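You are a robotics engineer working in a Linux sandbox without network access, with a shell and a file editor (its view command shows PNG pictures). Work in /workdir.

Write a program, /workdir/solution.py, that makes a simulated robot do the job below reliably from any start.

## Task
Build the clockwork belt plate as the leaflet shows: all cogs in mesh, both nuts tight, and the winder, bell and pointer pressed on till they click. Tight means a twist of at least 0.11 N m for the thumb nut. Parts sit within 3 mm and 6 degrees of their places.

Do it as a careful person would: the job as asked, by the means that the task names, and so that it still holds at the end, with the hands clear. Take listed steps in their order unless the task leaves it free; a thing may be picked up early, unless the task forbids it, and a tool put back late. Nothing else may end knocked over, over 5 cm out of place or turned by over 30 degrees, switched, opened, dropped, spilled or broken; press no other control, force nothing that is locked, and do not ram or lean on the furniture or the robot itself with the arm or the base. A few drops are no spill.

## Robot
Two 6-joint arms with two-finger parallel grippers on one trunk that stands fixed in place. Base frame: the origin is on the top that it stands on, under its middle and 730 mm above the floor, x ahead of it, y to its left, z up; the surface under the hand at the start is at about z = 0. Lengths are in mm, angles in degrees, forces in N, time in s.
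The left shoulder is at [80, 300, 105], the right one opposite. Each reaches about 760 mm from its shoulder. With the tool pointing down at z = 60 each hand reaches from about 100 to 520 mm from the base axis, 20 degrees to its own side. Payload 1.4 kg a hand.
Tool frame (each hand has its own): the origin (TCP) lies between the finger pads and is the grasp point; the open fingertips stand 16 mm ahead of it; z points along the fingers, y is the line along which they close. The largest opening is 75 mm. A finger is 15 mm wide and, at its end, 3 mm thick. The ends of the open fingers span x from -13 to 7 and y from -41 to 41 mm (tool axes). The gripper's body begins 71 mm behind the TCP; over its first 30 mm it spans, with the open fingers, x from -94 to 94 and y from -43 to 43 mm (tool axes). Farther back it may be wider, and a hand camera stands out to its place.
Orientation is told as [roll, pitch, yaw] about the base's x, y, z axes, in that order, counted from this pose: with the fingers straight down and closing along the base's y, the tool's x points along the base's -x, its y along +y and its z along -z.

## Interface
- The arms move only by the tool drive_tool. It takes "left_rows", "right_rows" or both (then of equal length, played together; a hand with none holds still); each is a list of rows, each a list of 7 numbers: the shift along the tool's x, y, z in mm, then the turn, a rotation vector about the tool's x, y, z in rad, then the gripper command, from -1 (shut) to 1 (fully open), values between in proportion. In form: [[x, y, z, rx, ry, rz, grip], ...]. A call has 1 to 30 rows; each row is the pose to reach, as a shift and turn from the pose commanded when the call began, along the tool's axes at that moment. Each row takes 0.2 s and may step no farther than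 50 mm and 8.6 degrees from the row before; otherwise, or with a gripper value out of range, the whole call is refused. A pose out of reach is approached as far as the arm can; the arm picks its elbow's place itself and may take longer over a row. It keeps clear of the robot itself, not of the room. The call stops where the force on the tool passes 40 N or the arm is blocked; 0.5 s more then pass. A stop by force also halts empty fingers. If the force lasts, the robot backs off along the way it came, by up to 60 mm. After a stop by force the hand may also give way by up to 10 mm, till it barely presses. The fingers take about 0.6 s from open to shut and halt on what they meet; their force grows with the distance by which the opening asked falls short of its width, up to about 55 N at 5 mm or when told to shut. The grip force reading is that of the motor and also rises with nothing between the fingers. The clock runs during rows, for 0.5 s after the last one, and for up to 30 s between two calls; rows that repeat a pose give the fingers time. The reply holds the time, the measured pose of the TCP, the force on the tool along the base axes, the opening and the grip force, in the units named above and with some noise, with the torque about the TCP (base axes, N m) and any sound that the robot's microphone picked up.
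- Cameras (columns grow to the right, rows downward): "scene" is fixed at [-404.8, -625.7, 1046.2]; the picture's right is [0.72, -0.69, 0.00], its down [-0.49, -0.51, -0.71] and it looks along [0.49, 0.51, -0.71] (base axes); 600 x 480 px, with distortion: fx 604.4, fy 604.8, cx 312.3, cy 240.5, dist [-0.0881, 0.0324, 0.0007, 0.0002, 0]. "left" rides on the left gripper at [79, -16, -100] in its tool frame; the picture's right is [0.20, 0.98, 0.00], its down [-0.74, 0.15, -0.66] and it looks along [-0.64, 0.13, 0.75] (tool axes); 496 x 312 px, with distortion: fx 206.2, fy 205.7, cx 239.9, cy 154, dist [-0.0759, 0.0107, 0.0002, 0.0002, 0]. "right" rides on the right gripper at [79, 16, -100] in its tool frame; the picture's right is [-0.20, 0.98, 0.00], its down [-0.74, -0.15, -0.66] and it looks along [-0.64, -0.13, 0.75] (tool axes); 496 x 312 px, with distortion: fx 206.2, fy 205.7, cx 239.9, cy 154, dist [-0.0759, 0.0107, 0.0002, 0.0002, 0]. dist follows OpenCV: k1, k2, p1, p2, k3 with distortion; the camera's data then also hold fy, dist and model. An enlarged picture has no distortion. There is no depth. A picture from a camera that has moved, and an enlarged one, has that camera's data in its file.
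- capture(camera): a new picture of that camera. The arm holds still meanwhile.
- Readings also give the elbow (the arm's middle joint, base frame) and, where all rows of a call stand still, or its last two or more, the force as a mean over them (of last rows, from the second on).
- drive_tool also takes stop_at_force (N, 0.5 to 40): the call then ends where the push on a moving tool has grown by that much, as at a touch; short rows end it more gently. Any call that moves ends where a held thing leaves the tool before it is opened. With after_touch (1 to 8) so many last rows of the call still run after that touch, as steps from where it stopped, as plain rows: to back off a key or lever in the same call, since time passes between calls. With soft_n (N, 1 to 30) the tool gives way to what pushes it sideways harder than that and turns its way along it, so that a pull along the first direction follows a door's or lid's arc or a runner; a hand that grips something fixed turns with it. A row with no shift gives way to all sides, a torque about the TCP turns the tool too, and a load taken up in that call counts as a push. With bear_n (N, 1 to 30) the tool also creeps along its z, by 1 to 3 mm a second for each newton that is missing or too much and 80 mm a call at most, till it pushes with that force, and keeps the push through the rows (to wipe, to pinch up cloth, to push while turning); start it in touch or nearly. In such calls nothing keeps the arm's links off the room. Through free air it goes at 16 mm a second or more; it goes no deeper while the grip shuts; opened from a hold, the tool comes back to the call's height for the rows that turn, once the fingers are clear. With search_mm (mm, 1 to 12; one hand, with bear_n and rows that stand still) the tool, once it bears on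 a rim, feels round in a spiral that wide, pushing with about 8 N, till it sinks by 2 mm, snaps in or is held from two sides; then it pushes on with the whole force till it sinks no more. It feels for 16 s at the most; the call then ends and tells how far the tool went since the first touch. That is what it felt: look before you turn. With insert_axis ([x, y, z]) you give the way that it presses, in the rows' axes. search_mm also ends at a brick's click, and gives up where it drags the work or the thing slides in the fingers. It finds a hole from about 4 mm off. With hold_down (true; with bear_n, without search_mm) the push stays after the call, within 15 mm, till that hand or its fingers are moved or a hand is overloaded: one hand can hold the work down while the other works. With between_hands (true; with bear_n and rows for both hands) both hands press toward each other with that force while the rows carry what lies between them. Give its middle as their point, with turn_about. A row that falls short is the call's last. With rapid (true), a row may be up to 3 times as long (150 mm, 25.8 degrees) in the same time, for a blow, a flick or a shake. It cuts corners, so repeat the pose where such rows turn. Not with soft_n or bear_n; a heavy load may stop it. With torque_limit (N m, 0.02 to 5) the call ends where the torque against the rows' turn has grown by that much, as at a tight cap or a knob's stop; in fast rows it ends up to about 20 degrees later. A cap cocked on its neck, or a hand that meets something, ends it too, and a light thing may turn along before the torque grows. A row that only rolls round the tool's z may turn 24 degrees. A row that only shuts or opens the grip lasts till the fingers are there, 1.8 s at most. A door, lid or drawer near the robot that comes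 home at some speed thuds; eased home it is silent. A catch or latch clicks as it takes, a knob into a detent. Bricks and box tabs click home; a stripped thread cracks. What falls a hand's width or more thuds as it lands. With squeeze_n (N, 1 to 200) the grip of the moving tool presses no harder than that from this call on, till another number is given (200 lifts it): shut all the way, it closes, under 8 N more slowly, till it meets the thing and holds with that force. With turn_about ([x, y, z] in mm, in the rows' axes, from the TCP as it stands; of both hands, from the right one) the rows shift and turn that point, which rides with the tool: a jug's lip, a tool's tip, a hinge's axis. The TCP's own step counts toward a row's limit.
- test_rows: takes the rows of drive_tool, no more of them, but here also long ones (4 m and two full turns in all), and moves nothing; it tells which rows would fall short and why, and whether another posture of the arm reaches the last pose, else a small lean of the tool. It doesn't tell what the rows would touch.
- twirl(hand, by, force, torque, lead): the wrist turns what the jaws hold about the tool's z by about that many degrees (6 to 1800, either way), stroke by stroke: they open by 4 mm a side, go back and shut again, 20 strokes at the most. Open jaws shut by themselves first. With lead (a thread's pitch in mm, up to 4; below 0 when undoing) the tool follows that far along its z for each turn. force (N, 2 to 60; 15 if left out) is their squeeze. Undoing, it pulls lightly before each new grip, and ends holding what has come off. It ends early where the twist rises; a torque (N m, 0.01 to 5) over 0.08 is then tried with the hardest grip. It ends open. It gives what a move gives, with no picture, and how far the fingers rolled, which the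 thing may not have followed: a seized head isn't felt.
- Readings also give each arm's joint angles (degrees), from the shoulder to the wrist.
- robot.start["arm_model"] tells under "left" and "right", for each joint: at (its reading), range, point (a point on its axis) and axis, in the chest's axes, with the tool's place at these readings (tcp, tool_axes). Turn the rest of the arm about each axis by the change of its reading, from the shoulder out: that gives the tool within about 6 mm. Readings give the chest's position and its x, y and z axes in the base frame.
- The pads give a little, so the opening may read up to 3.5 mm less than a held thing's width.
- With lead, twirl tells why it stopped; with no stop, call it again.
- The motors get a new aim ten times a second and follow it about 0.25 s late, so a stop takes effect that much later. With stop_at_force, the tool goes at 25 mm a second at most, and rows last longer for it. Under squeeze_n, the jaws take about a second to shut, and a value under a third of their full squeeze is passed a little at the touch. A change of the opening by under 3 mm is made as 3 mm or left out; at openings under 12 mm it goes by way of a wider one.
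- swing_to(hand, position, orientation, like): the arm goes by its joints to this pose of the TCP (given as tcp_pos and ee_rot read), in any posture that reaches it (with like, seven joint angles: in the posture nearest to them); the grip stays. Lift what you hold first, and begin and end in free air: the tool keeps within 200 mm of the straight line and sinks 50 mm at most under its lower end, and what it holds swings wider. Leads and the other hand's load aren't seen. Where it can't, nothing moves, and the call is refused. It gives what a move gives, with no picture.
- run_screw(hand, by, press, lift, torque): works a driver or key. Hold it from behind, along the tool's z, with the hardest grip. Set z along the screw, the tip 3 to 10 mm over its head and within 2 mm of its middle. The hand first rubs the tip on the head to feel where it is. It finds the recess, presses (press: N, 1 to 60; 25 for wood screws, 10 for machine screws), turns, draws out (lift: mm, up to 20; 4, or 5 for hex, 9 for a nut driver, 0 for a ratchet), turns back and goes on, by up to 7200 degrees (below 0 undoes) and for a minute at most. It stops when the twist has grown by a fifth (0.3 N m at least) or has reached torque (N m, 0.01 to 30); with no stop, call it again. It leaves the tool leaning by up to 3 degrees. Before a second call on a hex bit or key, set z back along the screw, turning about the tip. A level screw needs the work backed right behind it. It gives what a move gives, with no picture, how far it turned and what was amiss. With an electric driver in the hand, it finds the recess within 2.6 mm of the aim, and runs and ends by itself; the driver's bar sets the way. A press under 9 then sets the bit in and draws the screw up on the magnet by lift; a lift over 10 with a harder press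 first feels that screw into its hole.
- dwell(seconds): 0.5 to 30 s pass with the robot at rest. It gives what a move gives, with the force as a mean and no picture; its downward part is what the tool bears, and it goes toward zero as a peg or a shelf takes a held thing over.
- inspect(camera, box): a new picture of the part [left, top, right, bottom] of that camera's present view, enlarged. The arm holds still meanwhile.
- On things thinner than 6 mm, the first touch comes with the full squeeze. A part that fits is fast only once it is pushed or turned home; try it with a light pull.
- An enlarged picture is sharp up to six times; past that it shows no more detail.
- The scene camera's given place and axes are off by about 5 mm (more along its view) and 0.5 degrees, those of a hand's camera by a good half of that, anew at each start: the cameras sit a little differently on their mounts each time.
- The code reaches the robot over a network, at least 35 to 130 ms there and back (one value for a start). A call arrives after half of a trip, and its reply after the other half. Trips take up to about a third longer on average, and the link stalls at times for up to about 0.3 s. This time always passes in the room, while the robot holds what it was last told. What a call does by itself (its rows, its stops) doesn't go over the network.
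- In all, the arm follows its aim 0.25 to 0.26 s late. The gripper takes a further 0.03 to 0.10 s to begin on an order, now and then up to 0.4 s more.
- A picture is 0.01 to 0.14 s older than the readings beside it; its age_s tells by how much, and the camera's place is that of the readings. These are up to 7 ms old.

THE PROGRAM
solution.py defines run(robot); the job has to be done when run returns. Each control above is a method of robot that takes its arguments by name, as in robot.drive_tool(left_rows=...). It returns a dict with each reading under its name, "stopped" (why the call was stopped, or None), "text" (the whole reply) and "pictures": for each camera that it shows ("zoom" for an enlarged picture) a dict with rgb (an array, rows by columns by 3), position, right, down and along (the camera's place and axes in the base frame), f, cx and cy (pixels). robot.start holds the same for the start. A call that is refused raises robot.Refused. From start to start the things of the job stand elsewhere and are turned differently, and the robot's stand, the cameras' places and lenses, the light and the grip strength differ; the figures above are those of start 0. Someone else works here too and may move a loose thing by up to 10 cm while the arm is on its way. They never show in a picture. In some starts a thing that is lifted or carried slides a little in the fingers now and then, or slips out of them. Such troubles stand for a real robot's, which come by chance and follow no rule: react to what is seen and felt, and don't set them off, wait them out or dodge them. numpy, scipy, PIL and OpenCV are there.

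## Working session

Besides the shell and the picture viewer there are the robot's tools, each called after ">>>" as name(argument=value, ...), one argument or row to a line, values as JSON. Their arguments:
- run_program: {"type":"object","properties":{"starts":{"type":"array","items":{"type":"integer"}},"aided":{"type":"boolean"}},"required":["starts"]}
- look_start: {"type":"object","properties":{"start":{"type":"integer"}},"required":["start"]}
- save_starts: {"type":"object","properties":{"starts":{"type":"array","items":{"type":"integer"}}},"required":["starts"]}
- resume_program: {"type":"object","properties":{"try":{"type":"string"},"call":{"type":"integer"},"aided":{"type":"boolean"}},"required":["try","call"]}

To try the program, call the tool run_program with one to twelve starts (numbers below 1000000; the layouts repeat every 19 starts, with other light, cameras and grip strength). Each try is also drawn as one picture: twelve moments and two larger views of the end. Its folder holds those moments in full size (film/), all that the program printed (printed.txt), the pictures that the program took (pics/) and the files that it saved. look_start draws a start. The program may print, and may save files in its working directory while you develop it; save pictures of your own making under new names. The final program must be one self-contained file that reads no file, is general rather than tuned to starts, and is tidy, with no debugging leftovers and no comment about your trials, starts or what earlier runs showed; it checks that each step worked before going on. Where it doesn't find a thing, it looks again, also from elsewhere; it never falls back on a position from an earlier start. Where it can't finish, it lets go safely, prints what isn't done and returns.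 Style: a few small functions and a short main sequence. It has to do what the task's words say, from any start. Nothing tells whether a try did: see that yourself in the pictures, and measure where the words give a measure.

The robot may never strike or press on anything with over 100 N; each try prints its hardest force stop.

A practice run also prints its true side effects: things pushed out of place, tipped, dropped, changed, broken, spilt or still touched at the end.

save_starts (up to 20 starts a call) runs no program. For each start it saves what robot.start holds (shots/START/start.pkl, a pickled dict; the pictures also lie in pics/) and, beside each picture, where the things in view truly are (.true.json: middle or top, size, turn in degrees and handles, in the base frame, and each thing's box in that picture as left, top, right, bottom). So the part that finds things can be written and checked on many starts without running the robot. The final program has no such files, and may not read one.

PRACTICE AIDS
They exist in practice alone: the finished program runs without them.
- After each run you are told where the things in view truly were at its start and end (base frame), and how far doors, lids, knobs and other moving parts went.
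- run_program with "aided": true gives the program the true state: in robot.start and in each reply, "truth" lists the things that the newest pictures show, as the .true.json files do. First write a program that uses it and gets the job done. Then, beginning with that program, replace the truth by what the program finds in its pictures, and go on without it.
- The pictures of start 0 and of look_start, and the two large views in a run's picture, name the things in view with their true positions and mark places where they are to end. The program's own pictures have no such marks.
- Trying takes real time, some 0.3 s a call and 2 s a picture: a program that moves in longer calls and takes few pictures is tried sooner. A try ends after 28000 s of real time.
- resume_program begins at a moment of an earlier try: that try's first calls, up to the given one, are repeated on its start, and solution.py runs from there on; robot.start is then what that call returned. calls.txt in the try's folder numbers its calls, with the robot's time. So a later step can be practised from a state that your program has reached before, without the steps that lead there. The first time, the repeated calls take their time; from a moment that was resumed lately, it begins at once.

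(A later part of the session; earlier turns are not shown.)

```bash
cd /workdir && cat src/e_arm.py src/f_find.py
```

```text
# ---------------------------------------------------------------- arms

# How far each joint trails its aim as it turns down and up its scale, at first guess.
TRAIL = np.array([[-0.45, -1.4, -0.8, -0.7, -0.75, -0.65], [0.45, 0.9, 0.8, 0.75, 0.75, 0.65]])
SURE_RUN = np.array([0.5, 2.6, 0.8, 0.8, 0.5, 0.5])  # a shorter run may leave a joint stuck
NOT_WORTH_IT = np.array([0.08, 0.1, 0.1, 0.15, 0.2, 0.3])  # no joint turns back for less
RUN_UP = np.array([0.7, 0, 0, 0, 1.5, 1.2])  # keeps the joints sliding that a descent leaves at rest
STIFFNESS = np.array([80, 80, 80, 10, 10, 10.0])  # of the joints, in N m a radian
CRUISE, RISE = 115.0, 19.0
ASIDE, REST = np.array([-145, 25, 77, 78, 90, 0.0]), np.array([-145, 50, 52, 68, 90, 0.0])  # out of the scene's view
FINGERTIP = np.array([7.0, 0, 16])
# A finger, from its root to its tip: the tool's z, the x of its back and its thickness.
FINGER = np.array([(-70, -94, 32), (-55, -94, 30), (-40, -62, 22), (-22, -43, 12), (-11.2, -32, 7.6), (16, -5, 2.8)])


def finger_at(z):
    return np.interp(z, FINGER[:, 0], FINGER[:, 1]), np.interp(z, FINGER[:, 0], FINGER[:, 2])


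def finger_outline(opening):
    edges = np.vstack([path([(7, 2.97, 15), (7, 7.64, -11.2), (7, 12, -22)]),
                       path([(7, 0.9, 15.7), (7, 1.5, 16), (7, 2.1, 16), (7, 2.7, 15.6)], 0.15)])
    edges[:, 1] += opening / 2
    return Shape([edges, edges * [1, -1, 1, 1, -1, 1]])


def behind_fingers(points, mount, opening):
    """Which points, given in the camera's frame, the gripper hides."""
    along = np.geomspace(0.01, 0.8, 40)[:, None, None]
    x, y, z = apply(mount, points * (1 - along * 130 / np.maximum(norm(points, axis=1, keepdims=True), 130))).T
    far = apply(mount, unit(points) * np.linspace(60, 150, 40)[:, None, None]).T
    nearer = np.linspace(60, 150, 40) < norm(points, axis=1, keepdims=True)
    x, y, z = (np.hstack([a, np.where(nearer, b, 99)]) for a, b in zip((x, y, z), far))
    back, thickness = finger_at(z)
    side = abs(y) - opening / 2
    return ((x < 7.4) & (x > back) & (z < 16.4) & (((side > -0.4) & (side < thickness + 0.4)) | (z < -58))).any(axis=1)


class Arm:
    """One arm. Its poses are true ones: the readings, corrected by what its camera has seen."""

    def __init__(self, robot, hand):
        self.robot, self.hand, self.opening, self.clicks, self.stops = robot, hand, 75.0, 0, 0
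        self.note(robot.start)
        self.trails = np.array([TRAIL, TRAIL + [0, 0, 0, 0.9, 0, 0]])  # with the hand open and shut
        self.lens = inv(tool_reading(robot.start, hand)) @ camera_pose(robot.start["pictures"][hand])
        self.plate_sightings, self.finger_sightings = [], []
        self.grip = None  # the pose of what it holds, in the tool's frame
        self.source = None  # the tool's pose where it took that
        self.set_errors(np.zeros(15))
        self.sync()

    def note(self, reply):
        self.reply, self.q = reply, inverse(self.hand, tool_reading(reply, self.hand))
        self.clicks += bool(re.search("heard:.*(snap|click)", reply.get("text", "")))

    def set_errors(self, errors):
        self.errors, self.offsets = errors, errors[:6]
        self.stand = shift(*errors[6:8]) @ turn(Z, errors[8])
        self.mount = self.lens @ from_vector(errors[9:])

    def pose_at(self, q):
        return self.stand @ forward(self.hand, q + self.offsets)

    def joints_for(self, pose):
        return inverse(self.hand, inv(self.stand) @ pose) - self.offsets

    @property
    def pose(self):
        return self.pose_at(self.q)

    @property
    def eye(self):
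        return apply(self.pose, self.mount[:3, 3])

    @property
    def width(self):
        return self.reply[self.hand + "_grip_width"]

    @property
    def parked(self):
        return abs(self.goal - REST).max() < 5

    def fit_errors(self):
        """Finds the joints' and the camera's errors from where the plate and the fingers were seen."""
        def misfit(errors):
            self.set_errors(errors)
            gaps = [to_vector(inv(self.pose_at(q)) @ camera @ inv(self.mount)) / [0.7, 0.7, 0.7, 0.25, 0.25, 0.3]
                    for q, camera in self.plate_sightings]
            gaps += [(apply(self.mount, tip) - FINGERTIP) / 0.4 for tip in self.finger_sightings]
            return np.concatenate([*gaps, errors / [2, 2, 2, 2, 2, 2, 10, 10, 0.7, 3, 3, 3, 0.3, 0.3, 0.3]])
        self.set_errors(least_squares(misfit, self.errors, loss="soft_l1").x)

    def sync(self):
        """Makes the present pose the commanded one, as after a call that moved it by its own rule."""
        T = forward(self.hand, self.q)
        angles = Rotation.from_matrix((T @ DOWN)[:3, :3]).as_euler("xyz", degrees=True)
        self.aim = self.goal = self.command = self.q
        self.note(self.robot.swing_to(hand=self.hand, position=T[:3, 3].tolist(), orientation=angles.tolist()))

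    def rows(self, aims):
        start = inv(forward(self.hand, self.command))
        steps = [to_vector(start @ forward(self.hand, aim)) for aim in aims]
        return {self.hand + "_rows": [np.r_[step[:3], np.radians(step[3:]), self.opening / 37.5 - 1].tolist()
                                      for step in steps]}

    def strain(self, q, force):
        """How far the soft joints have to aim ahead for the fingertips to push with this force."""
        tips = [apply(self.pose_at(q + step), 8 * Z) for step in np.vstack([np.zeros(6), 0.01 * np.eye(6)])]
        return (np.array(tips[1:]) - tips[0]) @ force / 10 * math.degrees(1) ** 2 / STIFFNESS

    def send(self, aims, push=0.0, **options):
        """Drives through these joint aims, a row each, bearing down with a push."""
        self.aim, pushes = aims[-1], np.broadcast_to(push, len(aims))
        commands = [aim + self.strain(aim, -Z * push) if push else aim for aim, push in zip(aims, pushes)]
        commands = np.clip(commands, LOWEST + 0.5, HIGHEST - 0.5)
        for first in range(0, len(aims), 30):
            self.note(self.robot.drive_tool(**self.rows(commands[first:first + 30]), **options))
            self.command = commands[first:first + 30][-1]
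            if self.reply["stopped"] or "out of reach" in self.reply["text"]:
                reason = self.reply["stopped"] or "out of reach"
                self.stops += 1
                self.sync()
                raise Stopped(f"the {self.hand} arm stopped: {reason}")

    def move(self, route, speed=35.0, spin=7.5, rest=1, learn=0.3, **options):
        """Takes the joints through a route, aiming ahead by their friction; speed and spin are those of a row."""
        aims, run, rapid, trail = [self.aim], np.zeros(6), spin > 8, self.trails[int(self.opening == 0)]
        for goal in route:
            lead, run = aims[-1] - self.goal, goal - self.goal
            moving = (run * lead > 0) | (abs(run) > NOT_WORTH_IT)
            turning = moving & ((run * lead <= 0) | (abs(lead) < TRAIL[1] / 4))
            lead = np.where(turning, np.where(run > 0, trail[1], trail[0]), lead)
            start, self.goal = self.goal + lead, np.where(moving, goal, self.goal)
            count = row_count(self.hand, start, self.goal + lead, speed, spin)
            aims += list(np.linspace(start, self.goal + lead, 1 + count)[int(rapid or not turning.any()):])
        self.send(aims[1:] + aims[-1:] * rest, rapid=rapid, **options)
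        for side, sliding in enumerate((run < -SURE_RUN, run > SURE_RUN)):
            trail[side] += learn * sliding * np.clip(self.aim - self.q - trail[side], -0.7, 0.7)

    def slide(self, pose, speed=5.0, rest=1):
        """Goes straight to a pose close by."""
        start = self.pose_at(self.goal)
        step = to_vector(inv(start) @ pose)
        count = 1 + int(norm(step) / 12)
        route = [self.joints_for(start @ from_vector(step * (k + 1) / count)) for k in range(count)]
        self.move(route, speed, rest=rest, learn=0)

    def lift(self, height, speed=12.0):
        self.slide(shift(z=height) @ self.pose_at(self.goal), speed, rest=0)

    def approach(self, goal, points=(FINGERTIP,), tolerance=1.0, tries=4):
        """Comes down to a pose with a run-up, again and again till these points of the tool are in place."""
        q = self.joints_for(goal)
        start = self.joints_for(shift(z=RISE) @ goal) - RUN_UP
        for _ in range(tries):
            self.move([start, q], speed=7, learn=np.array([0.5, 0.85, 0.5, 0.4, 0.4, 0.4]))
            print("   gap", apply(self.pose, np.array(points)) - apply(goal, np.array(points)), self.q - q, q)
            gaps = apply(self.pose, np.array(points)) - apply(goal, np.array(points))
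            if norm(gaps * [1, 1, 0.4], axis=1).max() < tolerance:
                return

    def raised(self, pose, height=CRUISE):
        """The pose at that height at least, leaning outwards as far as the arm needs it to."""
        position = np.r_[pose[:2, 3], max(height, pose[2, 3])]
        hinge = np.cross(unit((position - arm_base(self.hand)) * [1, 1, 0]), Z)
        options = [self.joints_for(at(turn(hinge, lean) @ pose, position)) for lean in range(0, 61, 3)]
        return max(options, key=lambda q: min(slack(q), 6))

    def travel(self, q):
        """Goes up, across and down to these joint angles."""
        start, end = ASIDE if self.parked else self.raised(self.pose_at(self.goal)), self.raised(self.pose_at(q))
        across = [self.raised(self.pose_at(between), CRUISE - 3) for between in np.linspace(start, end, 4)[1:-1]]
        self.move([start, *across, end, q])

    def park(self):
        if not self.parked:
            start = self.raised(self.pose_at(self.goal))
            self.move([start, np.r_[min(start[0], 20), ASIDE[1:]], ASIDE, REST], speed=42, rest=0)

    def set_opening(self, opening, **options):
        self.opening = min(75.0, opening)
        self.send([self.aim] * 2, **options)

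    def look(self, points, grain=0.25):
        """A view of the points by the hand's camera, with pixels about that wide."""
        time.sleep(0.2)
        camera = self.pose @ self.mount
        depth = apply(inv(camera), points)[:, 2].mean()
        zoom = np.clip(depth / grain / self.robot.start["pictures"][self.hand]["f"], 1, 6)
        view = photograph(self.robot, self.hand, camera, points, zoom)
        view.screens.append(functools.partial(behind_fingers, mount=self.mount, opening=self.width))
        return view


def row_count(hand, start, end, speed, spin):
    poses = [forward(hand, q) for q in np.linspace(start, end, 5)]
    steps = np.array([to_vector(inv(a) @ b) for a, b in itertools.pairwise(poses)])
    return max(1, math.ceil(4 * max(norm(steps[:, :3], axis=1).max() / speed, norm(steps[:, 3:], axis=1).max() / spin)))
# ---------------------------------------------------------------- finding things

SURE = 0.5  # the share of its edges that a thing has to show
PLATE_REACHES = 2.5, 2, 1.5, 1, 0.7, 0.6
ON_ITS_SIDE = shift(-14, 0, 8.4) @ turn(Y, 102)  # how the winder lies


def ground(bench, points, margin=0.0):
    """The height of the table, the board, the plate or the leaflet under each point."""
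    local = apply(inv(bench.board), points)[..., :2]
    height = np.where((abs(local - BOARD_MIDDLE) < BOARD_HALF + margin).all(axis=-1), BOARD_TOP, 0)
    height = np.where((abs(apply(inv(bench.plate), points)[..., :2]) < [56, 105]).all(axis=-1), PLATE_TOP, height)
    return np.maximum(height, np.where(abs(local[..., 1]) < 215, (local[..., 0] - 226) / 0.79, 0))


def grid(low, high, pitch):
    """The middles of cells no wider than pitch that fill a rectangle."""
    counts = np.ceil((np.array(high) - low) / pitch).astype(int)
    return [np.r_[low + (np.array(cell) + 0.5) * (np.array(high) - low) / counts, 0] for cell in np.ndindex(*counts)]


def corners(low, high):
    return np.array(list(itertools.product(*zip(low, high))), float)


def best_matches(matches, count):
    return [pose for _, pose in sorted(matches, key=lambda match: -match[0])[:count]]


def clearest(view, shape, poses):
    """The pose that shows most of the shape's edges, and that share of them."""
    return max(((pose, agreement(view, shape, pose).mean()) for pose in poses), key=lambda fit: fit[1], default=(None, 0))


def find_plate(view, shape, guesses, reach, yaws, doubt):
    """The plate's pose near one of the guesses, and the share of its edges that is seen."""
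    matches = []
    for guess in guesses:
        plane = guess @ shift(z=30) if reach > 15 else facing(view, apply(guess, 30 * Z))
        matches += match_poses(view, plane, reach, shape, [guess @ turn(Z, yaw) for yaw in yaws], 0.7)
    if reach > 15:
        return find_plate(view, shape, best_matches(matches, 2), 8, np.arange(-2, 2.1, 0.5), doubt)
    return clearest(view, shape, [refine(view, shape, best_matches(matches, 1)[0], doubt, PLATE_REACHES)])


def regain_plate(view, shape, guess):
    """The same for a hand's camera whose own pose is far off."""
    guesses = [along_sight(view.eye, guess, rise) for rise in (-11, 0, 11)]
    searches = [(guess, guess @ shift(z=30))] + [(pose, facing(view, apply(pose, 30 * Z))) for pose in guesses]
    poses = []
    for pose, plane in searches:
        poses += best_matches(match_poses(view, plane, 45, shape, [pose @ turn(Z, yaw) for yaw in range(-8, 9, 2)], 1), 2)
    doubt = [10, 10, 10, 4, 4, 4]
    return clearest(view, shape, [refine(view, shape, pose, doubt, (4, 4, 3, 3) + PLATE_REACHES) for pose in poses])


def resting_poses(part, bench, spot, reach):
    """The ways a part may rest near a spot: flat, or across the board's edge."""
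    offset = apply(inv(bench.board), spot)[:2] - BOARD_MIDDLE
    rests = [shift(z=BAR_STAND if part.kind == "bar" else min(BOARD_TOP, ground(bench, spot)))]
    for axis in 0, 1:
        if part.kind != "bar" and abs(abs(offset[axis]) - BOARD_HALF[axis]) < reach + 10:
            hinge = np.cross(Z, bench.board[:3, axis]) * np.sign(offset[axis])
            rests += [shift(z=5) @ turn(hinge, angle) for angle in ((-28, 28) if part.kind == "winder" else (12, 21))]
    yaws = np.arange(0, part.period or 1, part.yaw_step)
    if part.kind == "bar":
        yaws = heading(bench.board) + np.arange(-6, 7, part.yaw_step)
    posture = ON_ITS_SIDE if part.kind == "winder" else np.eye(4)
    return [shift(*spot[:2]) @ rest @ turn(Z, yaw) @ posture for rest in rests for yaw in yaws]


def has_colour(view, part, pose):
    """Tells the three small round parts apart, which have the same outline from above."""
    if part.kind not in ("collar", "pillar", "pointer"):
        return True
    axis = np.linspace(0.1, 1, 6) * part.height
    points = np.vstack([circle(5.2, z)[:, :3] for z in axis])
    red, green, blue = np.median(sample(view.rgb, view.pixels(apply(pose, points))[None])[0], axis=0) + 5
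    if red > 1.7 * green and red > 1.7 * blue and red > 60:
        return part.kind == "pointer"
    return green > 50 if part.kind == "collar" else green < 100 and part.kind == "pillar"


def best_fit(view, part, poses, doubt):
    """Refines the poses and gives the one that shows most of the part's edges, with that share."""
    if part.name == "gold double cog":  # its two wheels line up only twice in a turn
        poses = [refine(view, part.shape, pose, doubt) for pose in poses]
        poses = [clearest(view, part.shape, [pose @ turn(Z, k * part.period) for k in range(8)])[0] for pose in poses]
    return clearest(view, part.shape, [refine(view, part.shape, pose, doubt) for pose in poses])


def afloat(bench, part, pose):
    """How far a part at this pose is over what it should rest on; the board's edge is only roughly known."""
    if part.kind == "bar" and pose[2, 3] > BAR_STAND - 5:
        return pose[2, 3] - BAR_STAND
    points = apply(pose, part.hull)
    return np.clip(0, *((points[:, 2] - ground(bench, points, margin)).min() for margin in (5, -5)))


def can_rest(part, pose):
    """A part that is aslant lies across the board's edge, with one side on the table."""
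    posture = ON_ITS_SIDE if part.kind == "winder" else np.eye(4)
    return tilt(pose @ inv(posture)) < 8 or apply(pose, part.hull)[:, 2].min() < 4.5


def in_sight(view, part, pose):
    """Whether the view shows enough of a part's edges to tell it by."""
    edges = part.shape.seen_from(apply(inv(pose), view.eye))
    return len(projected(view, part.shape, pose)[0]) > 0.45 * len(edges)


def find_part(view, part, bench, spots, reach, doubt):
    """The pose of a loose part within reach of one of the spots, and the share of its edges that is seen."""
    matches = []
    for spot in spots:
        poses = resting_poses(part, bench, spot, reach)
        middle = np.r_[spot[:2], poses[0][2, 3] + min(part.height / 2, 8)]
        if view.shows(view.pixels(middle + corners([-reach, -reach, 0], [reach, reach, 0]) * 0.7)).any():
            found = match_poses(view, shift(*middle), reach, part.shape, poses)
            matches += sorted(found, key=lambda match: -match[0])[:1 if reach > 15 else 3]
    poses = best_matches(matches, 8)
    if reach > 15:
        return find_part(view, part, bench, [centre(part, pose) for pose in poses], 12, doubt)
    poses = [along_sight(view.eye, pose, -afloat(bench, part, pose)) for pose in poses
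             if ground(bench, pose[:3, 3]) <= PLATE_TOP]
    poses = [pose for pose in poses if can_rest(part, pose) and in_sight(view, part, pose) and has_colour(view, part, pose)]
    return best_fit(view, part, poses, doubt)


def centre(part, pose):
    return apply(pose, Z * (part.height / 2 if part.kind == "winder" else 0))


def cover(view, pose, points):
    """Takes a thing that is known out of the search."""
    outline = cv2.convexHull(view.pixels(apply(pose, points[:, :3])).astype(np.int32))
    cv2.fillConvexPoly(view.covered, outline, 1)
    cv2.polylines(view.covered, [outline], True, 1, 3)


def find_near(view, part, guesses, reach, doubt, turning):
    """The pose of a part that is close to one of the guesses, and the share of its edges that is seen."""
    yaws, matches = np.arange(-2, 3) * part.yaw_step if turning else [0], []
    for guess in guesses:
        plane = facing(view, apply(guess, part.height / 2 * Z))
        matches += match_poses(view, plane, reach, part.shape, [guess @ turn(Z, yaw) for yaw in yaws], 0.4)
    return best_fit(view, part, best_matches(matches, 3), doubt)


def onto_pin(eye, part, pose, home):
    """Slides a pose along the line of sight to its pin; gives its height over its home and how far it misses."""
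    middle = apply(pose, part.height / 2 * Z)
    ways = np.column_stack([np.r_[Z, 0], np.r_[unit(eye - middle), 0.25]])
    gap = np.r_[middle - apply(home, part.height / 2 * Z), 0]
    runs = np.linalg.lstsq(ways, gap, rcond=None)[0]
    return runs[0], norm(ways @ runs - gap)
```

```bash
cd /workdir && cat src/g_bench.py src/h_plan.py
```

```text
# ---------------------------------------------------------------- the bench

SEARCH_AREA = np.array([-290, -400]), np.array([235, 400])  # round the plate


class Bench:
    """The arms, the plate and the parts, as far as they are known."""

    def __init__(self, robot):
        self.robot, self.parts = robot, leaflet()
        self.scene = camera_pose(robot.start["pictures"]["scene"])
        self.plate = self.board = None  # the board's things are told from the plate's first pose
        self.plate_lost = True
        self.missed = []  # (name, spot) for each part that a close look did not find
        self.arms = [Arm(robot, hand) for hand in SIDE]

    def note(self, part, pose):
        """Notes where a loose part is; whatever else was noted there was a mistake."""
        for other in self.parts:
            if other.pose is not None and not other.on_pin and norm((other.pose - pose)[:2, 3]) < 12:
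                other.pose = None
        part.pose = pose

    def landmarks(self, without=None):
        """The plate's shape with the parts that are on it; of a cog only the hub, as it may turn."""
        shape = plate_shape()
        for part in self.parts:
            if part.fitted:
                edges = part.shape.edges
                edges = edges[norm(edges[:, :2], axis=1) < 8.1] if part.kind == "cog" else edges
                shape += Shape([edges], part.solids).placed(part.home(part.yaw))
            elif part.on_pin and part is not without:
                shape += Shape([], [(*solid[:4], False) for solid in part.solids]).placed(part.home(part.yaw))
        return shape

    def columns(self, without):
        """Upright cylinders (x, y, radius, top) round everything but one part."""
        rows = [(*apply(self.board, np.array([x, y, 0]))[:2], radius, top) for x, y, radius, top in FIXTURES]
        bodies = plate_shape().placed(self.plate).bodies
        for part in self.parts:
            pose = self.plate @ part.home(part.yaw) if part.on_pin else part.pose
            if part is not without and pose is not None:
                bodies += Shape([], part.solids).placed(pose).bodies
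        for frame, r0, r1, height, _ in bodies:
            middle, level, radius = apply(frame, height / 2 * Z), abs(frame[2, 2]), max(r0, r1)
            slant = math.sqrt(max(0, 1 - level ** 2))
            rows.append((*middle[:2], radius + slant * height / 2, middle[2] + level * height / 2 + slant * radius))
        return np.array(rows)


def scene_view(bench, frame, low, high, zoom):
    return photograph(bench.robot, "scene", bench.scene, apply(frame, corners([*low, 0], [*high, 50])), zoom)


def survey(bench):
    """Finds the plate and the loose parts with the scene camera, the arms swung aside."""
    for arm in bench.arms:
        arm.park()
    shape, doubt = bench.landmarks(), [10, 10, 10, 0.5, 0.5, 3]
    if bench.plate is None:
        view = scene_view(bench, np.eye(4), [160, -440], [460, 440], 3)
        guesses = [shift(*spot) for spot in grid([220, -330], [400, 330], 95)]
        seen, _ = find_plate(view, shape, guesses, 50, range(-12, 13, 2), doubt)
        view = scene_view(bench, levelled(seen), *SEARCH_AREA, 5)
        seen, share = find_plate(view, shape, [levelled(seen)], 30, [-2, 0, 2], doubt)
        if share < SURE - 0.15:
            raise Trouble("the plate is not found")
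        bench.plate = bench.board = levelled(seen)
        bench.scene = view.pose = bench.plate @ inv(seen) @ view.pose
    else:
        view = scene_view(bench, bench.board, *SEARCH_AREA, 5)
        follow_plate(bench, view, shape)
    bench.plate_lost = False
    cover(view, bench.plate, shape.edges)
    search(bench, view, [part for part in bench.parts if not part.on_pin],
           [apply(bench.board, spot) for spot in grid(*SEARCH_AREA, 90)], bench.missed)


def follow_plate(bench, view, shape):
    """Finds the plate anew if it has been moved."""
    doubt = [10, 10, 0.5, 0.1, 0.1, 3]
    if find_plate(view, shape, [bench.plate], 10, [-2, 0, 2], doubt)[1] < SURE - 0.15:
        guesses = [bench.plate @ shift(*spot) for spot in grid([-130, -130], [130, 130], 90)]
        seen, share = find_plate(view, shape, guesses, 50, range(-30, 31, 2), doubt)
        if share > SURE - 0.1:
            bench.plate = levelled(seen)


def twins(part, parts):
    """A double cog looks much like the single one of its size."""
    return [other for other in parts
            if other is not part and not other.on_pin and other.kind == "cog" == part.kind and other.radius == part.radius]


def search(bench, view, parts, spots, missed=()):
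    """Looks for the parts in a view, those with most edges first, and notes where they are."""
    waiting, doubt = sorted(parts, key=lambda part: -len(part.shape.edges)), [3, 3, 1, 3, 3, 10]
    while waiting:
        part = waiting.pop(0)
        pose, share = (None, 0) if part.pose is None else find_part(view, part, bench, [centre(part, part.pose)], 12, doubt)
        if share < SURE + 0.1:
            pose, share = find_part(view, part, bench, spots, 48, doubt)
        if share < SURE:
            continue
        options = [(share, part, pose)]
        for twin in twins(part, waiting):
            twin_pose, twin_share = find_part(view, twin, bench, [centre(part, pose)], 14, doubt)
            options.append((twin_share, twin, twin_pose))
        _, found, pose = max(options, key=lambda option: option[0])
        cover(view, pose, found.shape.edges)
        if any(name == found.name and norm(spot - pose[:3, 3]) < 12 for name, spot in missed):
            waiting.insert(0, part)
            continue
        bench.note(found, pose)
        if found is not part:
            waiting[waiting.index(found)] = part


def screen(view, shape, pose):
    """Tells a view what a thing at this pose hides."""
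    solid = shape.placed(inv(view.pose) @ pose)
    view.screens.append(lambda points: solid.hides(points, np.zeros(3)))


def sight_plate(bench, arm, held=None):
    """A view by the hand's camera and the plate's pose in it."""
    shape = bench.landmarks(held)
    view = arm.look(apply(bench.plate, shape.edges[:, :3]), 0.33)
    if held:
        screen(view, Shape([], held.solids), arm.pose @ arm.grip)
    pose, share = find_plate(view, shape, [bench.plate], 7, [0], [3, 3, 3, 0.5, 0.5, 0.7])
    if share < SURE - 0.05:
        pose, share = clearest(view, shape, [pose, regain_plate(view, shape, bench.plate)[0]])
    bench.plate_lost = share < SURE - 0.2
    if bench.plate_lost:
        raise Trouble("the plate is not seen")
    return view, pose


def sight_fingers(arm):
    shape = finger_outline(arm.width)
    view = arm.look(apply(arm.pose, shape.edges[:, :3]), 0.18)
    view.screens.clear()
    (_, pose), = match_poses(view, facing(view, apply(arm.pose, FINGERTIP)), 9, shape, [arm.pose], 0.4)
    pose = refine(view, shape, pose, [4, 4, 4, 0.2, 0.2, 0.2], (1.6, 1, 0.6, 0.4, 0.3))
    if agreement(view, shape, pose).mean() > SURE:
        arm.finger_sightings.append(apply(inv(view.pose) @ pose, FINGERTIP))


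def calibrate(bench, arm):
    """Looks at the plate and at the fingers from several postures, to learn the arm's errors."""
    offset = (bench.plate[:3, 3] + [15, 0, 0] - arm_base(arm.hand)) * [1, 1, 0]
    bearing = math.degrees(math.atan2(offset[1], offset[0]))
    spot = shift(*arm_base(arm.hand)[:2], CRUISE - 10) @ turn(Z, bearing) @ shift(min(norm(offset), 430))
    arm.opening = 56.0
    for x, y, yaw, lean in (-30, 0, 0, 8), (0, -20, 50, 5), (0, 20, -50, 5), (10, 0, 15, 30), (-60, 0, -15, 0):
        q = arm.raised(spot @ shift(x, y) @ turn(Y, -lean) @ turn(Z, yaw) @ DOWN, 0)
        arm.move([q]) if arm.plate_sightings else arm.travel(q)
        with contextlib.suppress(Trouble):
            view, seen = sight_plate(bench, arm)
            if agreement(view, bench.landmarks(), seen).mean() > SURE - 0.05:
                arm.plate_sightings.append((arm.q, bench.plate @ inv(seen) @ view.pose))
        if len(arm.finger_sightings) < 3:
            sight_fingers(arm)
        arm.fit_errors()
    if len(arm.plate_sightings) < 3:
        arm.plate_sightings.clear()
        raise Trouble(f"the {arm.hand} camera does not find the plate")
    bench.plate_lost = False


def take_over(bench, arm):
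    """Clears the bench for this arm."""
    for other in bench.arms:
        if other is not arm:
            other.park()
    if not arm.plate_sightings:
        calibrate(bench, arm)
# ---------------------------------------------------------------- planning

SIGHT = unit(FINGERTIP - [79, 0, -100])  # from the hand's camera to the fingertips
SPARE = 6.0  # between each open finger and the part that it comes down to
TIP_CORNERS = np.array([(-5, 0, 16), (7, 0, 16.0)])


@functools.cache
def hand_points(opening):
    """Points on the fingers, the gripper's body and the camera, in the tool's frame."""
    points = []
    for z in 16, 12, 8, 4, 0, -5, -11, -16, -22, -30, -40, -55, -70:
        back, thickness = finger_at(z)
        points += [(x, side * (opening / 2 + y), z) for x in np.linspace(back, 7, 3 + int((7 - back) / (7 - z / 5)))
                   for y in (0, thickness) for side in (1, -1)]
    points += itertools.product((-94, -50, -10, 30), (-45, 0, 45), (-71, -110, -170))
    points += itertools.product((64, 94), (-30, 0, 30), (-86, -114))
    return np.array(points, float)


def clearance(bench, columns, pose, opening):
    """The room that the hand has to spare at this pose, at most 6 mm; below 0 it may touch something."""
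    local = hand_points(round(opening))
    points, lever = apply(pose, local), norm(local[:, [0, 2]] - [0, 16], axis=1)
    floor = points[:, 2] - 0.035 * np.maximum(lever - 8, 0)
    if (floor < ground(bench, points, 2)).any():
        return -1.0
    near = columns[norm(columns[:, :2] - pose[:2, 3], axis=1) < 200 + columns[:, 2]]
    gaps = norm(points[:, None, :2] - near[:, :2], axis=2) - near[:, 2] - 1.5 - 0.03 * lever[:, None]
    return np.where(floor[:, None] > near[:, 3] + 0.6, 6, gaps).min(initial=6)


def effort(bench, arm, columns, pose, rise, opening):
    """How awkward it is to come down to this pose from that much higher; infinite if it can't be done."""
    q = arm.joints_for(pose)
    room = slack(q)
    room = min(room, slack(arm.joints_for(shift(z=rise) @ pose))) if room > 3 else room
    spare = clearance(bench, columns, pose, opening) if room > 3 else -1
    if spare < 0:
        return math.inf
    grazing = max(0, math.degrees(math.acos(-pose[2, :3] @ SIGHT)) - 34)  # a flat view tells depth badly
    posture = 0.04 * abs(q[5]) + 0.05 * abs(q[4] - 90) + 0.25 * max(0, 55 - q[2])
    return posture + max(0, 8 - room) + 1.5 * (6 - spare) + (grazing / 14) ** 2


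@functools.cache
def hand_at(height, yaw, lean):
    """The tool's pose in a part's frame, with its lower fingertip corner at that height."""
    pose = turn(Z, yaw) @ turn(Y, -lean) @ DOWN @ shift(z=-11)
    return shift(z=height - apply(pose, TIP_CORNERS)[:, 2].min()) @ pose


def astride(bench, grasp, point, width):
    """The tool, turned like this, with its fingertips as far down past a point as the ground lets them; or None."""
    up = unit(grasp[2, :3] * [1, 0, 1])
    grasp = at(grasp, point) @ shift(-1 + 5.5 * np.clip(up[0] / 0.3, -1, 1), 0, -16)
    tips = apply(grasp, corners([-5, -width / 2 - SPARE - 3, 16], [7, width / 2 + SPARE + 3, 16]))
    depth = min(7, (tips[:, 2] - ground(bench, tips) - 0.1).min() / (grasp[2, :3] @ up))
    return grasp @ shift(*-depth * up) if depth > 1.8 else None


def grasps(bench, part, pose):
    """Ways to hold a part that is at this pose, as (cost, the tool's pose, the width held)."""
    lying, chance = tilt(pose) > 60, np.random.default_rng(part.setbacks)
    leans = (0,) if part.kind == "nut" and part.on_pin else (0, 8, 16, 24, 32, -8, -16)
    if lying:
        leans = [s * lean for lean in (45, 51, 57, 60, 63, 66, 72, 80, 90, 102, 115, 130) for s in (1, -1)]
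    for hold in part.lying_holds if lying else [part.hold]:
        for yaw, lean in itertools.product(hold.yaws, leans):
            grasp, cost = pose @ hand_at(hold.height, yaw, lean), 0.1 * abs(lean) + 6 * (part.kind == "nut" and lean != 0)
            if grasp[2, 2] > -0.68 or lying and abs(grasp[2, 1]) > 0.45:
                continue
            if lying:
                grasp, cost = astride(bench, grasp, apply(pose, hold.height * Z), hold.width), 10 * abs(grasp[2, 1])
            if grasp is not None:  # after a setback other ways come first
                yield cost + chance.uniform(0, min(6, 3 * part.setbacks)), grasp, hold.width


class Errand:
    """A part that is to be taken to any one of some poses, coming down to it from that much higher."""

    def __init__(self, bench, part, targets, rise):
        self.bench, self.part, self.targets, self.rise = bench, part, targets, rise
        self.columns, self.known, self.planned = bench.columns(part), {}, targets[0]

    def target(self, arm, grip, width):
        """The easiest target for the part if it is held like this: (effort, pose)."""
        key = arm.hand, width, *grip.round(2).flat
            costs = [effort(self.bench, arm, self.columns, target @ inv(grip), self.rise, width + 7)
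                     for target in self.targets]
            self.known[key] = min(costs), self.targets[int(np.argmin(costs))]

    def destination(self, arm):
        """The target that suits the part as it is held now, or else the one that was planned."""
        cost, target = self.target(arm, arm.grip, arm.width)
        return target if cost < math.inf else self.planned

    def grasp(self, arm, pose):
        """The easiest way to take the part from this pose: (effort in all, the tool's pose, the width held)."""
        options = [(cost + effort(self.bench, arm, self.columns, grasp, 22, width + 2 * SPARE), grasp, width)
                   for cost, grasp, width in grasps(self.bench, self.part, pose)]
        best = math.inf, None, None
        for cost, grasp, width in sorted(options, key=lambda option: option[0])[:60]:
            if cost < best[0]:
                cost += self.target(arm, inv(grasp) @ pose, width)[0]
                best = min(best, (cost, grasp, width), key=lambda option: option[0])
        return best

    def best_arm(self, pose):
        """The arm for which it is easiest: (effort, arm)."""
        return min(((self.grasp(arm, pose)[0] + 4 * arm.parked + 3 * min(arm.stops, 3), arm) for arm in self.bench.arms),
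                   key=lambda option: option[0])


def mounting(bench, part):
    """The errand of putting a part on its pin; the winder is turned its way only once it is there."""
    yaws = {"bar": [0], "pointer": [-90]}.get(part.kind, range(0, 360, 15))
    return Errand(bench, part, [bench.plate @ part.home(yaw) for yaw in yaws], part.drop + 7 + RISE)


def free_places(bench, part):
    """For each free spot on the board, the nearest to the robot first, the poses in which a part may lie there."""
    columns, posture = bench.columns(part), ON_ITS_SIDE if part.kind == "winder" else np.eye(4)
    spots = [apply(bench.board, spot) + BOARD_TOP * Z for spot in grid([-85, -330], [130, 330], 30)]
    spots = [spot for spot in spots
             if (norm(columns[:, :2] - spot[:2], axis=1) - columns[:, 2]).min() > part.radius + 14
             and (ground(bench, spot + circle(part.radius + 12, 0)[:, :3]) == BOARD_TOP).all()]
    return [[shift(*spot) @ turn(Z, yaw) @ posture for yaw in range(0, 360, 15)]
            for spot in sorted(spots, key=lambda spot: norm((spot - [270, 0, 0]) * [1, 0.5, 0]))[:30]]


def plan_relay(bench, part):
    """An arm and an errand that bring a part to a place from which one of the arms can mount it."""
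    onward, options = mounting(bench, part), []
    for targets in free_places(bench, part):
        costs = [onward.best_arm(target)[0] for target in (targets[::2] if part.period == 360 else targets[:1])]
        if min(costs) < math.inf:
            targets = targets[::2] if part.period == 360 else targets
            errand = Errand(bench, part, [target for target, cost in zip(targets, itertools.cycle(costs))
                                          if cost < min(costs) + 4], 22)
            cost, arm = errand.best_arm(part.pose)
            if cost < math.inf:
                options.append((cost + min(costs), arm, errand))
        if len(options) > 3:
            break
    if not options:
        bench.missed.append((part.name, part.pose[:3, 3]))
        part.pose = None
        raise Trouble(f"there is no way to bring the {part.name} within reach")
    return min(options, key=lambda option: option[0])[1:]
```

```bash
cd /workdir && cat src/i_skill.py src/j_fit.py src/k_main.py
```

```text
# ---------------------------------------------------------------- looking closely

def outline_points(part, pose, margin=4.0):
    points = part.shape.edges[:, :3]
    return apply(pose, (points[::5, None] + corners([-margin] * 3, [margin] * 3) * 0.6).reshape(-1, 3))


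def look_round(bench, spot):
    """Takes a hand's camera to one look down at a spot after the other, the easiest first; yields the arm."""
    columns, options = bench.columns(None), []
    for arm, yaw in itertools.product(bench.arms, (0, 55, -55, 100, -100)):
        x, y, _ = spot - arm_base(arm.hand)
        q = arm.raised(shift(*spot[:2]) @ turn(Z, math.degrees(math.atan2(y, x)) + yaw) @ DOWN)
        cost = effort(bench, arm, columns, arm.pose_at(q), 0, 75) + 0.01 * math.hypot(x, y) + 4 * arm.parked
        options.append((cost, q, arm))
    for cost, q, arm in sorted(options, key=lambda option: option[0]):
        if cost < math.inf:
            take_over(bench, arm)
            arm.opening = 75.0
            arm.travel(q)
            yield arm


def sweep(bench, part):
    """Looks for a part with the hands' cameras, first where the scene camera sees worst."""
    starts = [spot for name, spot in bench.missed if name == part.name] or [arm_base("left")]
    spots = [apply(bench.board, spot) for spot in grid(*SEARCH_AREA, 135)]
    for spot in sorted(spots, key=lambda spot: norm(spot - starts[-1])):
        for arm in itertools.islice(look_round(bench, spot), 1):
            view = arm.look(spot + corners([-130, -130, 0], [130, 130, 30]), 0.5)
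            cover(view, bench.plate, bench.landmarks().edges)
            for side in 1, -1:
                cover(view, arm.pose, np.array([(x, side * (37.5 + y), z) for z, back, thickness in FINGER
                                                for x in (back, 7) for y in (0, thickness)]))
            for other in bench.parts:
                if other.pose is not None and not other.on_pin and view.grain(other.pose[:3, 3]) > 0.1:
                    cover(view, other.pose, other.shape.edges)
            search(bench, view, [other for other in bench.parts if other.pose is None and not other.on_pin],
                   [spot + near for near in grid([-130, -130], [130, 130], 90)])
        if part.pose is not None:
            return


def sight_loose(bench, arm, part):
    """Looks closely at a loose part and notes its pose; gives by how much the arm sees it too high."""
    view, finds = arm.look(outline_points(part, part.pose, 20), 0.3), []
    for candidate in part, *twins(part, bench.parts):
        pose, share = find_part(view, candidate, bench, [centre(part, part.pose)], 22, [3, 3, 6, 2, 2, 10])
        if share > SURE and abs(afloat(bench, candidate, pose)) < 15:
            finds.append((share - 0.02 * abs(afloat(bench, candidate, pose)), candidate, pose))
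    _, found, pose = max(finds, key=lambda find: find[0], default=(0, None, None))
    if found is not part:
        bench.missed.append((part.name, part.pose[:3, 3]))
        part.pose = None
        if found:
            part.pose, found.pose = found.pose, pose
        raise Trouble(f"the {part.name} is not where it was")
    if part.radius < 30:
        pose = refine(arm.look(outline_points(part, pose), 0.15), part.shape, pose, [2, 2, 2, 2, 2, 5])
    pose = levelled(pose, pose[2, 3]) if tilt(pose) < 5 else pose
    error = afloat(bench, part, pose)
    bench.note(part, shift(z=-error) @ pose)
    print("  loose", pose[:3, 3], error)
    return error


def sight_held(arm, part, felt=False):
    """Sees anew how a part sits in the hand; its distance from the camera stays if that has been felt."""
    expected = arm.pose @ arm.grip
    view = arm.look(outline_points(part, expected), 0.3 if part.kind == "bar" else max(0.12, part.radius / 120))
    guesses = [at(turn(arm.pose[:3, 1], pitch) @ expected, expected[:3, 3]) for pitch in (-9, 0, 9)]
    pose, share = find_near(view, part, guesses, 8, (3, 3, 3, 4, 4, 15), part.kind in ("cog", "bar"))
    if share < SURE - 0.1:
        raise Trouble(f"the {part.name} is not seen in the hand")
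    ray = unit(expected[:3, 3] - view.eye)
    arm.grip = inv(arm.pose) @ shift(*felt * ray * (ray @ (expected - pose)[:3, 3])) @ pose


def sight_on_pin(bench, arm, part):
    """Looks at a part on its pin and notes its pose; gives by how much the arm sees it too high."""
    view, plate = sight_plate(bench, arm)
    bench.plate, home = levelled(plate), plate @ part.home(part.yaw)
    screen(view, bench.landmarks(part), plate)
    guesses = [shift(z=height) @ home for height in np.arange(0, part.drop, 4)]
    pose, share = find_near(view, part, guesses, 3, (0.7, 0.7, 3, 1, 1, 15), part.period > 0)
    height, miss = onto_pin(view.eye, part, pose, home)
    print("  check", share, height, miss, tilt(inv(home) @ pose), heading(inv(plate) @ pose))
    if share < SURE - 0.1 or miss > 2.2 or height < -4:
        raise Trouble(f"the {part.name} is not seen on its pin")
    part.yaw = heading(inv(plate) @ pose)
    part.pose = levelled(plate @ part.home(part.yaw), part.seat + height)
    return home[2, 3] - part.seat


def confirm(bench, part, arms=()):
    """Looks whether a part is home, from where these arms stand and then from other sides; or takes it for lost."""
    for arm in itertools.chain(arms, itertools.islice(look_round(bench, part.pose[:3, 3]), 3)):
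        with contextlib.suppress(Trouble):
            sight_on_pin(bench, arm, part)
            part.fitted = part.pose[2, 3] < part.seat + (4 if part.kind in CAPS else 3) and not part.needs_force
            return
    part.fitted = part.fast
    if not part.fitted and not bench.plate_lost:
        part.pose = part.yaw = None


# ---------------------------------------------------------------- picking and putting

def close_on(arm, width, pose):
    """Shuts the fingers on a part that is at this pose."""
    grip = inv(arm.pose) @ pose
    arm.set_opening(0)
    if abs(arm.width + 1.5 - width) > 3.5:
        arm.set_opening(width + 2 * SPARE)
        raise Trouble("the fingers missed the part")
    grip[1, 3] = 0
    arm.grip = grip


def grab(bench, arm, errand, sight):
    """Looks at the errand's part from just over it and takes it; gives by how much the arm sees it too high."""
    take_over(bench, arm)
    part = errand.part
    for attempt in range(4):
        _, grasp, width = errand.grasp(arm, part.pose)
        if grasp is None:
            raise Trouble(f"there is no way to take the {part.name}")
        hover = arm.raised(grasp, grasp[2, 3] + 35)
        if attempt == 3 or attempt and abs(hover - arm.q).max() < 17:
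            break
        arm.opening = 75.0
        arm.travel(hover)
        error = sight(bench, arm, part)
    arm.opening = width + 2 * SPARE
    arm.approach(shift(z=error) @ grasp, tolerance=1.2)
    errand.planned = errand.target(arm, inv(grasp) @ part.pose, width)[1]
    close_on(arm, width, shift(z=error) @ part.pose)
    return error


def pick(bench, arm, errand):
    grab(bench, arm, errand, sight_loose)
    arm.source, errand.part.pose = arm.pose, None
    arm.lift(20)
    sight_held(arm, errand.part)


def let_go(arm, height=25):
    arm.set_opening(arm.width + 8.5)
    arm.grip = None
    arm.lift(height)


def put_down(arm, part, goal):
    """Sets the held part down with the tool at this pose."""
    arm.travel(arm.joints_for(shift(z=20) @ goal))
    arm.slide(shift(z=-6) @ goal)
    part.pose = goal @ arm.grip
    let_go(arm)


def fetch(bench, part):
    """Takes a part in a way that suits its pin, by way of another place if need be; gives the arm and the yaw."""
    for _ in range(3):
        errand = mounting(bench, part)
        cost, arm = errand.best_arm(part.pose)
        print(part.name, part.pose[:3, 3], arm.hand, cost)
        if cost < 29:
            pick(bench, arm, errand)
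            return arm, heading(inv(bench.plate) @ errand.destination(arm))
        arm, errand = plan_relay(bench, part)
        pick(bench, arm, errand)
        put_down(arm, part, errand.destination(arm) @ inv(arm.grip))
    raise Trouble(f"the {part.name} stays out of reach")
# ---------------------------------------------------------------- fitting

TIGHT = 0.28  # N m; well over what is asked, as the reading is a rough one
BEARING = 12.0  # N; keeps the plate from turning along with a nut
# A part that misses its pin is tried at these offsets, along and across the line of sight.
OFFSETS = (0, 0), (0, 0), (1.2, 0), (-1.2, 0), (0, 1.2), (0, -1.2), (0, 0)
# For each cog: its teeth, the cog on the plate that they mesh with, and that one's teeth.
MESHES = {"copper double cog": [(12, "large gold cog", 24)],
          "middle silver cog": [(16, "copper double cog", 20), (16, "gold double cog", 10)],
          "single copper cog": [(20, "gold double cog", 16)],
          "small silver cog": [(12, "single copper cog", 20)]}


def partner_yaw(pin, yaw, teeth, partner_pin, partner_teeth):
    x, y, _ = np.subtract(PINS[partner_pin], PINS[pin])
    bearing = math.degrees(math.atan2(y, x))
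    return bearing + 180 + (teeth * (bearing - yaw) - 180) / partner_teeth


def meshing_yaw(bench, part, yaw):
    """The yaw close to this one at which a cog's teeth fall between those of the cogs on the plate."""
    cogs = {other.name: (other.pin, other.yaw) for other in bench.parts}
    wishes = [(teeth, partner_yaw(*cogs[other], other_teeth, part.pin, teeth))
              for teeth, other, other_teeth in MESHES.get(part.name, ())]
    if part.name == "gold double cog":  # leaves room for the cog that goes between it and the copper one
        between = partner_yaw(*cogs["copper double cog"], 20, "back middle", 16)
        wishes = [(10, partner_yaw("back middle", between, 16, part.pin, 10))]
    if not wishes:
        return yaw
    phase = sum(np.exp(1j * math.radians(teeth * (wish - yaw))) for teeth, wish in wishes)
    return yaw + np.angle(phase, deg=True) / wishes[0][0]


def height_over(arm, pose):
    """How far the held part still is over this pose."""
    return (arm.pose @ arm.grip)[2, 3] - pose[2, 3]


def sink(arm, part, home):
    """Lowers the held part onto its pin from close above, with a light push and, if that is not enough, a wiggle."""
    goal = shift(z=part.drop) @ home @ inv(arm.grip)
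    holes = [apply(arm.grip, y * Y) for y in ((-76, 76) if part.kind == "bar" else (0,))]
    arm.approach(shift(z=3.5) @ goal, holes, 0.8, 3)
    arm.slide(shift(z=-3) @ goal, speed=3)
    arm.send([arm.aim] * 4, push=[2, 4, 5, 5])
    depths = [part.drop - height_over(arm, home)]
    if depths[-1] < (4 if part.kind == "nut" else 6):
        ring = [arm.aim + arm.strain(arm.aim, apply(turn(Z, angle), 1.5 * X)) for angle in range(0, 540, 45)]
        arm.send(ring + [arm.aim] * 2, push=5)
        depths.append(part.drop - height_over(arm, home))
    arm.slide(shift(z=-9 if depths[-1] > 4 and part.kind != "nut" else -4) @ goal, speed=3)
    print("  depth", np.array(depths), part.drop - height_over(arm, home), (arm.pose @ arm.grip - home)[:2, 3])


def sight_both(bench, arm, part, yaw, felt):
    """Looks at the held part and at the plate; gives the yaw that the part is to have and its home, as seen."""
    before = arm.grip
    sight_held(arm, part, felt)
    _, plate = sight_plate(bench, arm, held=part)
    bench.plate = levelled(plate)
    yaw = meshing_yaw(bench, part, yaw + heading(inv(before) @ arm.grip) * (part.kind == "cog"))
    return yaw, plate @ part.home(yaw)


def has_entered(arm, part, home):
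    """Whether the held part, as just seen, is on its pin; that, or its touch on the pin's top, corrects its pose."""
    pose = arm.pose @ arm.grip
    height, miss = onto_pin(arm.eye, part, pose, home)
    depth, rough_depth = part.drop - height, part.drop - height_over(arm, home)
    print("  entry", depth, rough_depth, miss, tilt(inv(home) @ pose))
    if miss < 1.6 and rough_depth > 2 and depth > {"nut": 3, "bar": 7}.get(part.kind, 5.5) \
            and (part.kind != "bar" or tilt(inv(home) @ pose) < 3):
        arm.grip = inv(arm.pose) @ home @ shift(z=height) @ turn(Z, heading(inv(home) @ pose))
        return True
    if abs(rough_depth) < 4 and part.kind != "bar":
        arm.grip = inv(arm.pose) @ along_sight(arm.eye, pose, 0.7 * (rough_depth - 0.3))
    return False


def thread_on(bench, arm, part, yaw):
    """Carries a held part over its pin and starts it on it; gives its home as the arm sees it."""
    def over(height):
        return shift(z=part.drop + height) @ bench.plate @ part.home(yaw) @ inv(arm.grip)

    yaw = meshing_yaw(bench, part, yaw)
    arm.travel(arm.joints_for(over(7 + RISE)))
    for attempt, offset in enumerate(OFFSETS):
        arm.approach(over(7), tries=1)
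        yaw, home = sight_both(bench, arm, part, yaw, felt=0 < attempt < 6)
        sight = unit((home[:3, 3] - arm.eye) * [1, 1, 0])
        sink(arm, part, shift(*offset @ np.array([sight, np.cross(Z, sight)])) @ home)
        yaw, home = sight_both(bench, arm, part, yaw, felt=False)
        if has_entered(arm, part, home):
            part.yaw, part.pose = yaw, bench.plate @ part.home(yaw)
            return home
        arm.lift(19)
    raise Trouble(f"the {part.name} does not go on its pin")


def seat(bench, arm, part, home):
    """Lowers a part to its seat; a cog that lands on teeth is lifted and turned a little."""
    pitch = 360 / MESHES[part.name][0][0] if part.name in MESHES else 0
    for step in (0, 0.2, -0.2, 0.4, -0.4, 0.1, -0.1, 0.3, -0.3, 0.5) if pitch else (0, 0):
        goal = home @ turn(Z, step * pitch) @ inv(arm.grip)
        if step:
            arm.slide(at(arm.pose_at(arm.goal), goal[:3, 3] + 8.5 * Z), rest=0)
            arm.slide(shift(z=8.5) @ goal, rest=0)
        arm.slide(shift(z=-1.5) @ goal, speed=4)
        print("  seat", step, height_over(arm, home), arm.reply[arm.hand + "_force"])
        if height_over(arm, home) < 3:
            return


def press(bench, arm, part, home):
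    """Turns a cap its way and pushes it down, harder and harder; True if it clicks."""
    clicks = arm.clicks
    arm.slide(shift(z=1.5) @ home @ inv(arm.grip), speed=4)
    for force in 8, 14, 18, 22, 26, 29:
        arm.send([arm.aim] * 3, push=[force - 3, force, force])
        print("  press", force, height_over(arm, home), (arm.pose @ arm.grip - home)[:2, 3], heading(inv(home) @ arm.pose @ arm.grip), arm.reply[arm.hand + "_force"])
        if arm.clicks > clicks:
            break
    arm.send([arm.aim] * 3, push=[force * 2 / 3, force / 3, 0])
    return arm.clicks > clicks


def stroke_range(arm, grasp):
    """The longest run of clockwise turns of a grasp about its own axis that the arm can follow."""
    bearing = heading(grasp @ DOWN) - SIDE[arm.hand] * arm.joints_for(grasp)[5]
    poses = [at(turn(Z, bearing + angle), grasp[:3, 3]) @ DOWN for angle in range(112, -113, -7)]
    runs = itertools.groupby(poses, key=lambda pose: slack(arm.joints_for(pose)) > 3)
    return max((list(run) for fine, run in runs if fine), key=len, default=[grasp])


def twist(arm):
    """The clockwise torque that the hand puts on what it holds."""
    return arm.reply[arm.hand + "_torque"][2]


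def tighten(arm):
    """Turns on in small steps for as long as the nut resists; True once it is tight."""
    for _ in range(15):
        last = twist(arm)
        arm.move([arm.joints_for(arm.pose_at(arm.goal) @ turn(Z, 4))], rest=2, learn=0, push=BEARING)
        print("  twist", twist(arm), arm.aim - arm.q, arm.q[5])
        if min(last, twist(arm)) > TIGHT or twist(arm) < 0.1:
            break
    return min(last, twist(arm)) > TIGHT


def stroke(arm, poses, pace):
    """Turns a held nut through these poses of the tool, bearing down on it; True if it has come tight."""
    route = [arm.joints_for(pose) for pose in poses[::-pace][::-1]]
    for _ in range(10):
        route = [q for q in route if (arm.q[5] - q[5]) * SIDE[arm.hand] > 4]
        if not route:
            return False
        arm.send([arm.aim], push=BEARING)
        try:
            arm.move(route, spin=25, learn=0, push=BEARING, torque_limit=TIGHT + 0.04)
            if twist(arm) < 0.13:
                return False
        except Stopped:
            arm.send([arm.aim], push=BEARING)
        if tighten(arm):
            return True
    return False


def screw_down(bench, arm, part, home):
    """Runs a held nut down its post, stroke by stroke; True once it is tight."""
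    poses, left = stroke_range(arm, arm.pose), 360 * height_over(arm, home)
    for _ in range(40):
        first = arm.q[5]
        tight = stroke(arm, poses, 2 if left > 200 else 1)
        left -= abs(arm.q[5] - first)
        print("  stroke", first, arm.q[5], left, twist(arm))
        arm.send([arm.aim])
        if tight:
            return True
        arm.set_opening(part.hold.width + 2 * SPARE)
        grasp = bench.plate @ part.home(0) @ shift(z=21.5) @ DOWN
        arm.move([arm.joints_for(shift(z=4) @ pose) for pose in stroke_range(arm, grasp)[::3][::-1]], spin=25)
        _, plate = sight_plate(bench, arm)
        bench.plate = levelled(plate)
        poses = stroke_range(arm, plate @ part.home(0) @ shift(z=21.5) @ DOWN)
        arm.approach(poses[0], tolerance=1.8, tries=2)
        close_on(arm, part.hold.width, plate @ part.home(0))
        poses = [shift(*(arm.pose - poses[0])[:3, 3]) @ pose for pose in poses]
    return False


def take_on_pin(bench, part):
    """Grips a part from above that sits on its pin; gives the arm and the part's home as that arm sees it."""
    def final_yaw():
        return {"bar": 0, "pointer": -90, "winder": 180 * round(part.yaw / 180)}.get(part.kind, part.yaw)

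    errand = Errand(bench, part, [bench.plate @ part.home(final_yaw())], 10)
    _, arm = errand.best_arm(part.pose)
    error = grab(bench, arm, errand, sight_on_pin)
    return arm, shift(*part.pose[:2, 3], part.seat + error) @ turn(Z, heading(bench.plate) + final_yaw())


def fit(bench, part):
    """Brings a part to its pin, or takes it anew there, and makes it fast; then looks whether it is home."""
    if part.on_pin:
        square = True
        arm, home = take_on_pin(bench, part)
    else:
        arm, yaw = fetch(bench, part)
        home = thread_on(bench, arm, part, yaw)
        square = part.kind != "winder" and tilt(arm.grip) > (176 if part.kind == "nut" else 140)
    if square and part.kind in (*CAPS, "nut"):
        part.fast |= (screw_down if part.kind == "nut" else press)(bench, arm, part, home)
    elif square:
        seat(bench, arm, part, home)
    part.yaw = heading(inv(bench.plate) @ arm.pose @ arm.grip)
    let_go(arm, part.drop + 10)
    confirm(bench, part, [arm])
    if not part.fitted and (square or not part.on_pin):
        raise Trouble(f"the {part.name} has not gone home")
# ---------------------------------------------------------------- the job

TRIES = 12


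def locate(bench, part):
    if part.pose is None or bench.plate_lost:
        survey(bench)
    if part.pose is None:
        sweep(bench, part)
    if part.pose is None:
        raise Trouble(f"the {part.name} is not found")
    twin = next((other for other in bench.parts if other.name == part.name and other is not part), part)
    if twin.pose is not None and not twin.on_pin and twin.pose[1, 3] > part.pose[1, 3]:
        part.pose, twin.pose = twin.pose, part.pose  # the one farther left goes on the left post


def free_hands(bench, part):
    """Puts back what a hand still holds, unless it is on its pin, and lifts the open hands."""
    for arm in bench.arms:
        if arm.opening == 0 and arm.width > 2 and not part.on_pin:
            put_down(arm, part, arm.source)
        elif not arm.parked:
            arm.grip = None
            arm.set_opening(max(arm.opening, arm.width + 8.5))
            arm.move([arm.raised(arm.pose)], speed=15)


def install(bench, part):
    """Fits a part; after a setback it frees the hands, looks how things stand and goes on from there."""
    in_doubt = False
    while not part.fitted:
        try:
            if in_doubt:
                free_hands(bench, part)
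                if part.on_pin:
                    confirm(bench, part)
            else:
                locate(bench, part)
                fit(bench, part)
            in_doubt = False
        except (Trouble, bench.robot.Refused) as trouble:
            print(f"Setback: {trouble}.")
            part.setbacks, in_doubt = part.setbacks + 1, True
            if part.setbacks == TRIES:
                raise Trouble(f"the {part.name} could not be fitted") from trouble
    bench.missed.clear()
    for arm in bench.arms:
        arm.stops = 0
```

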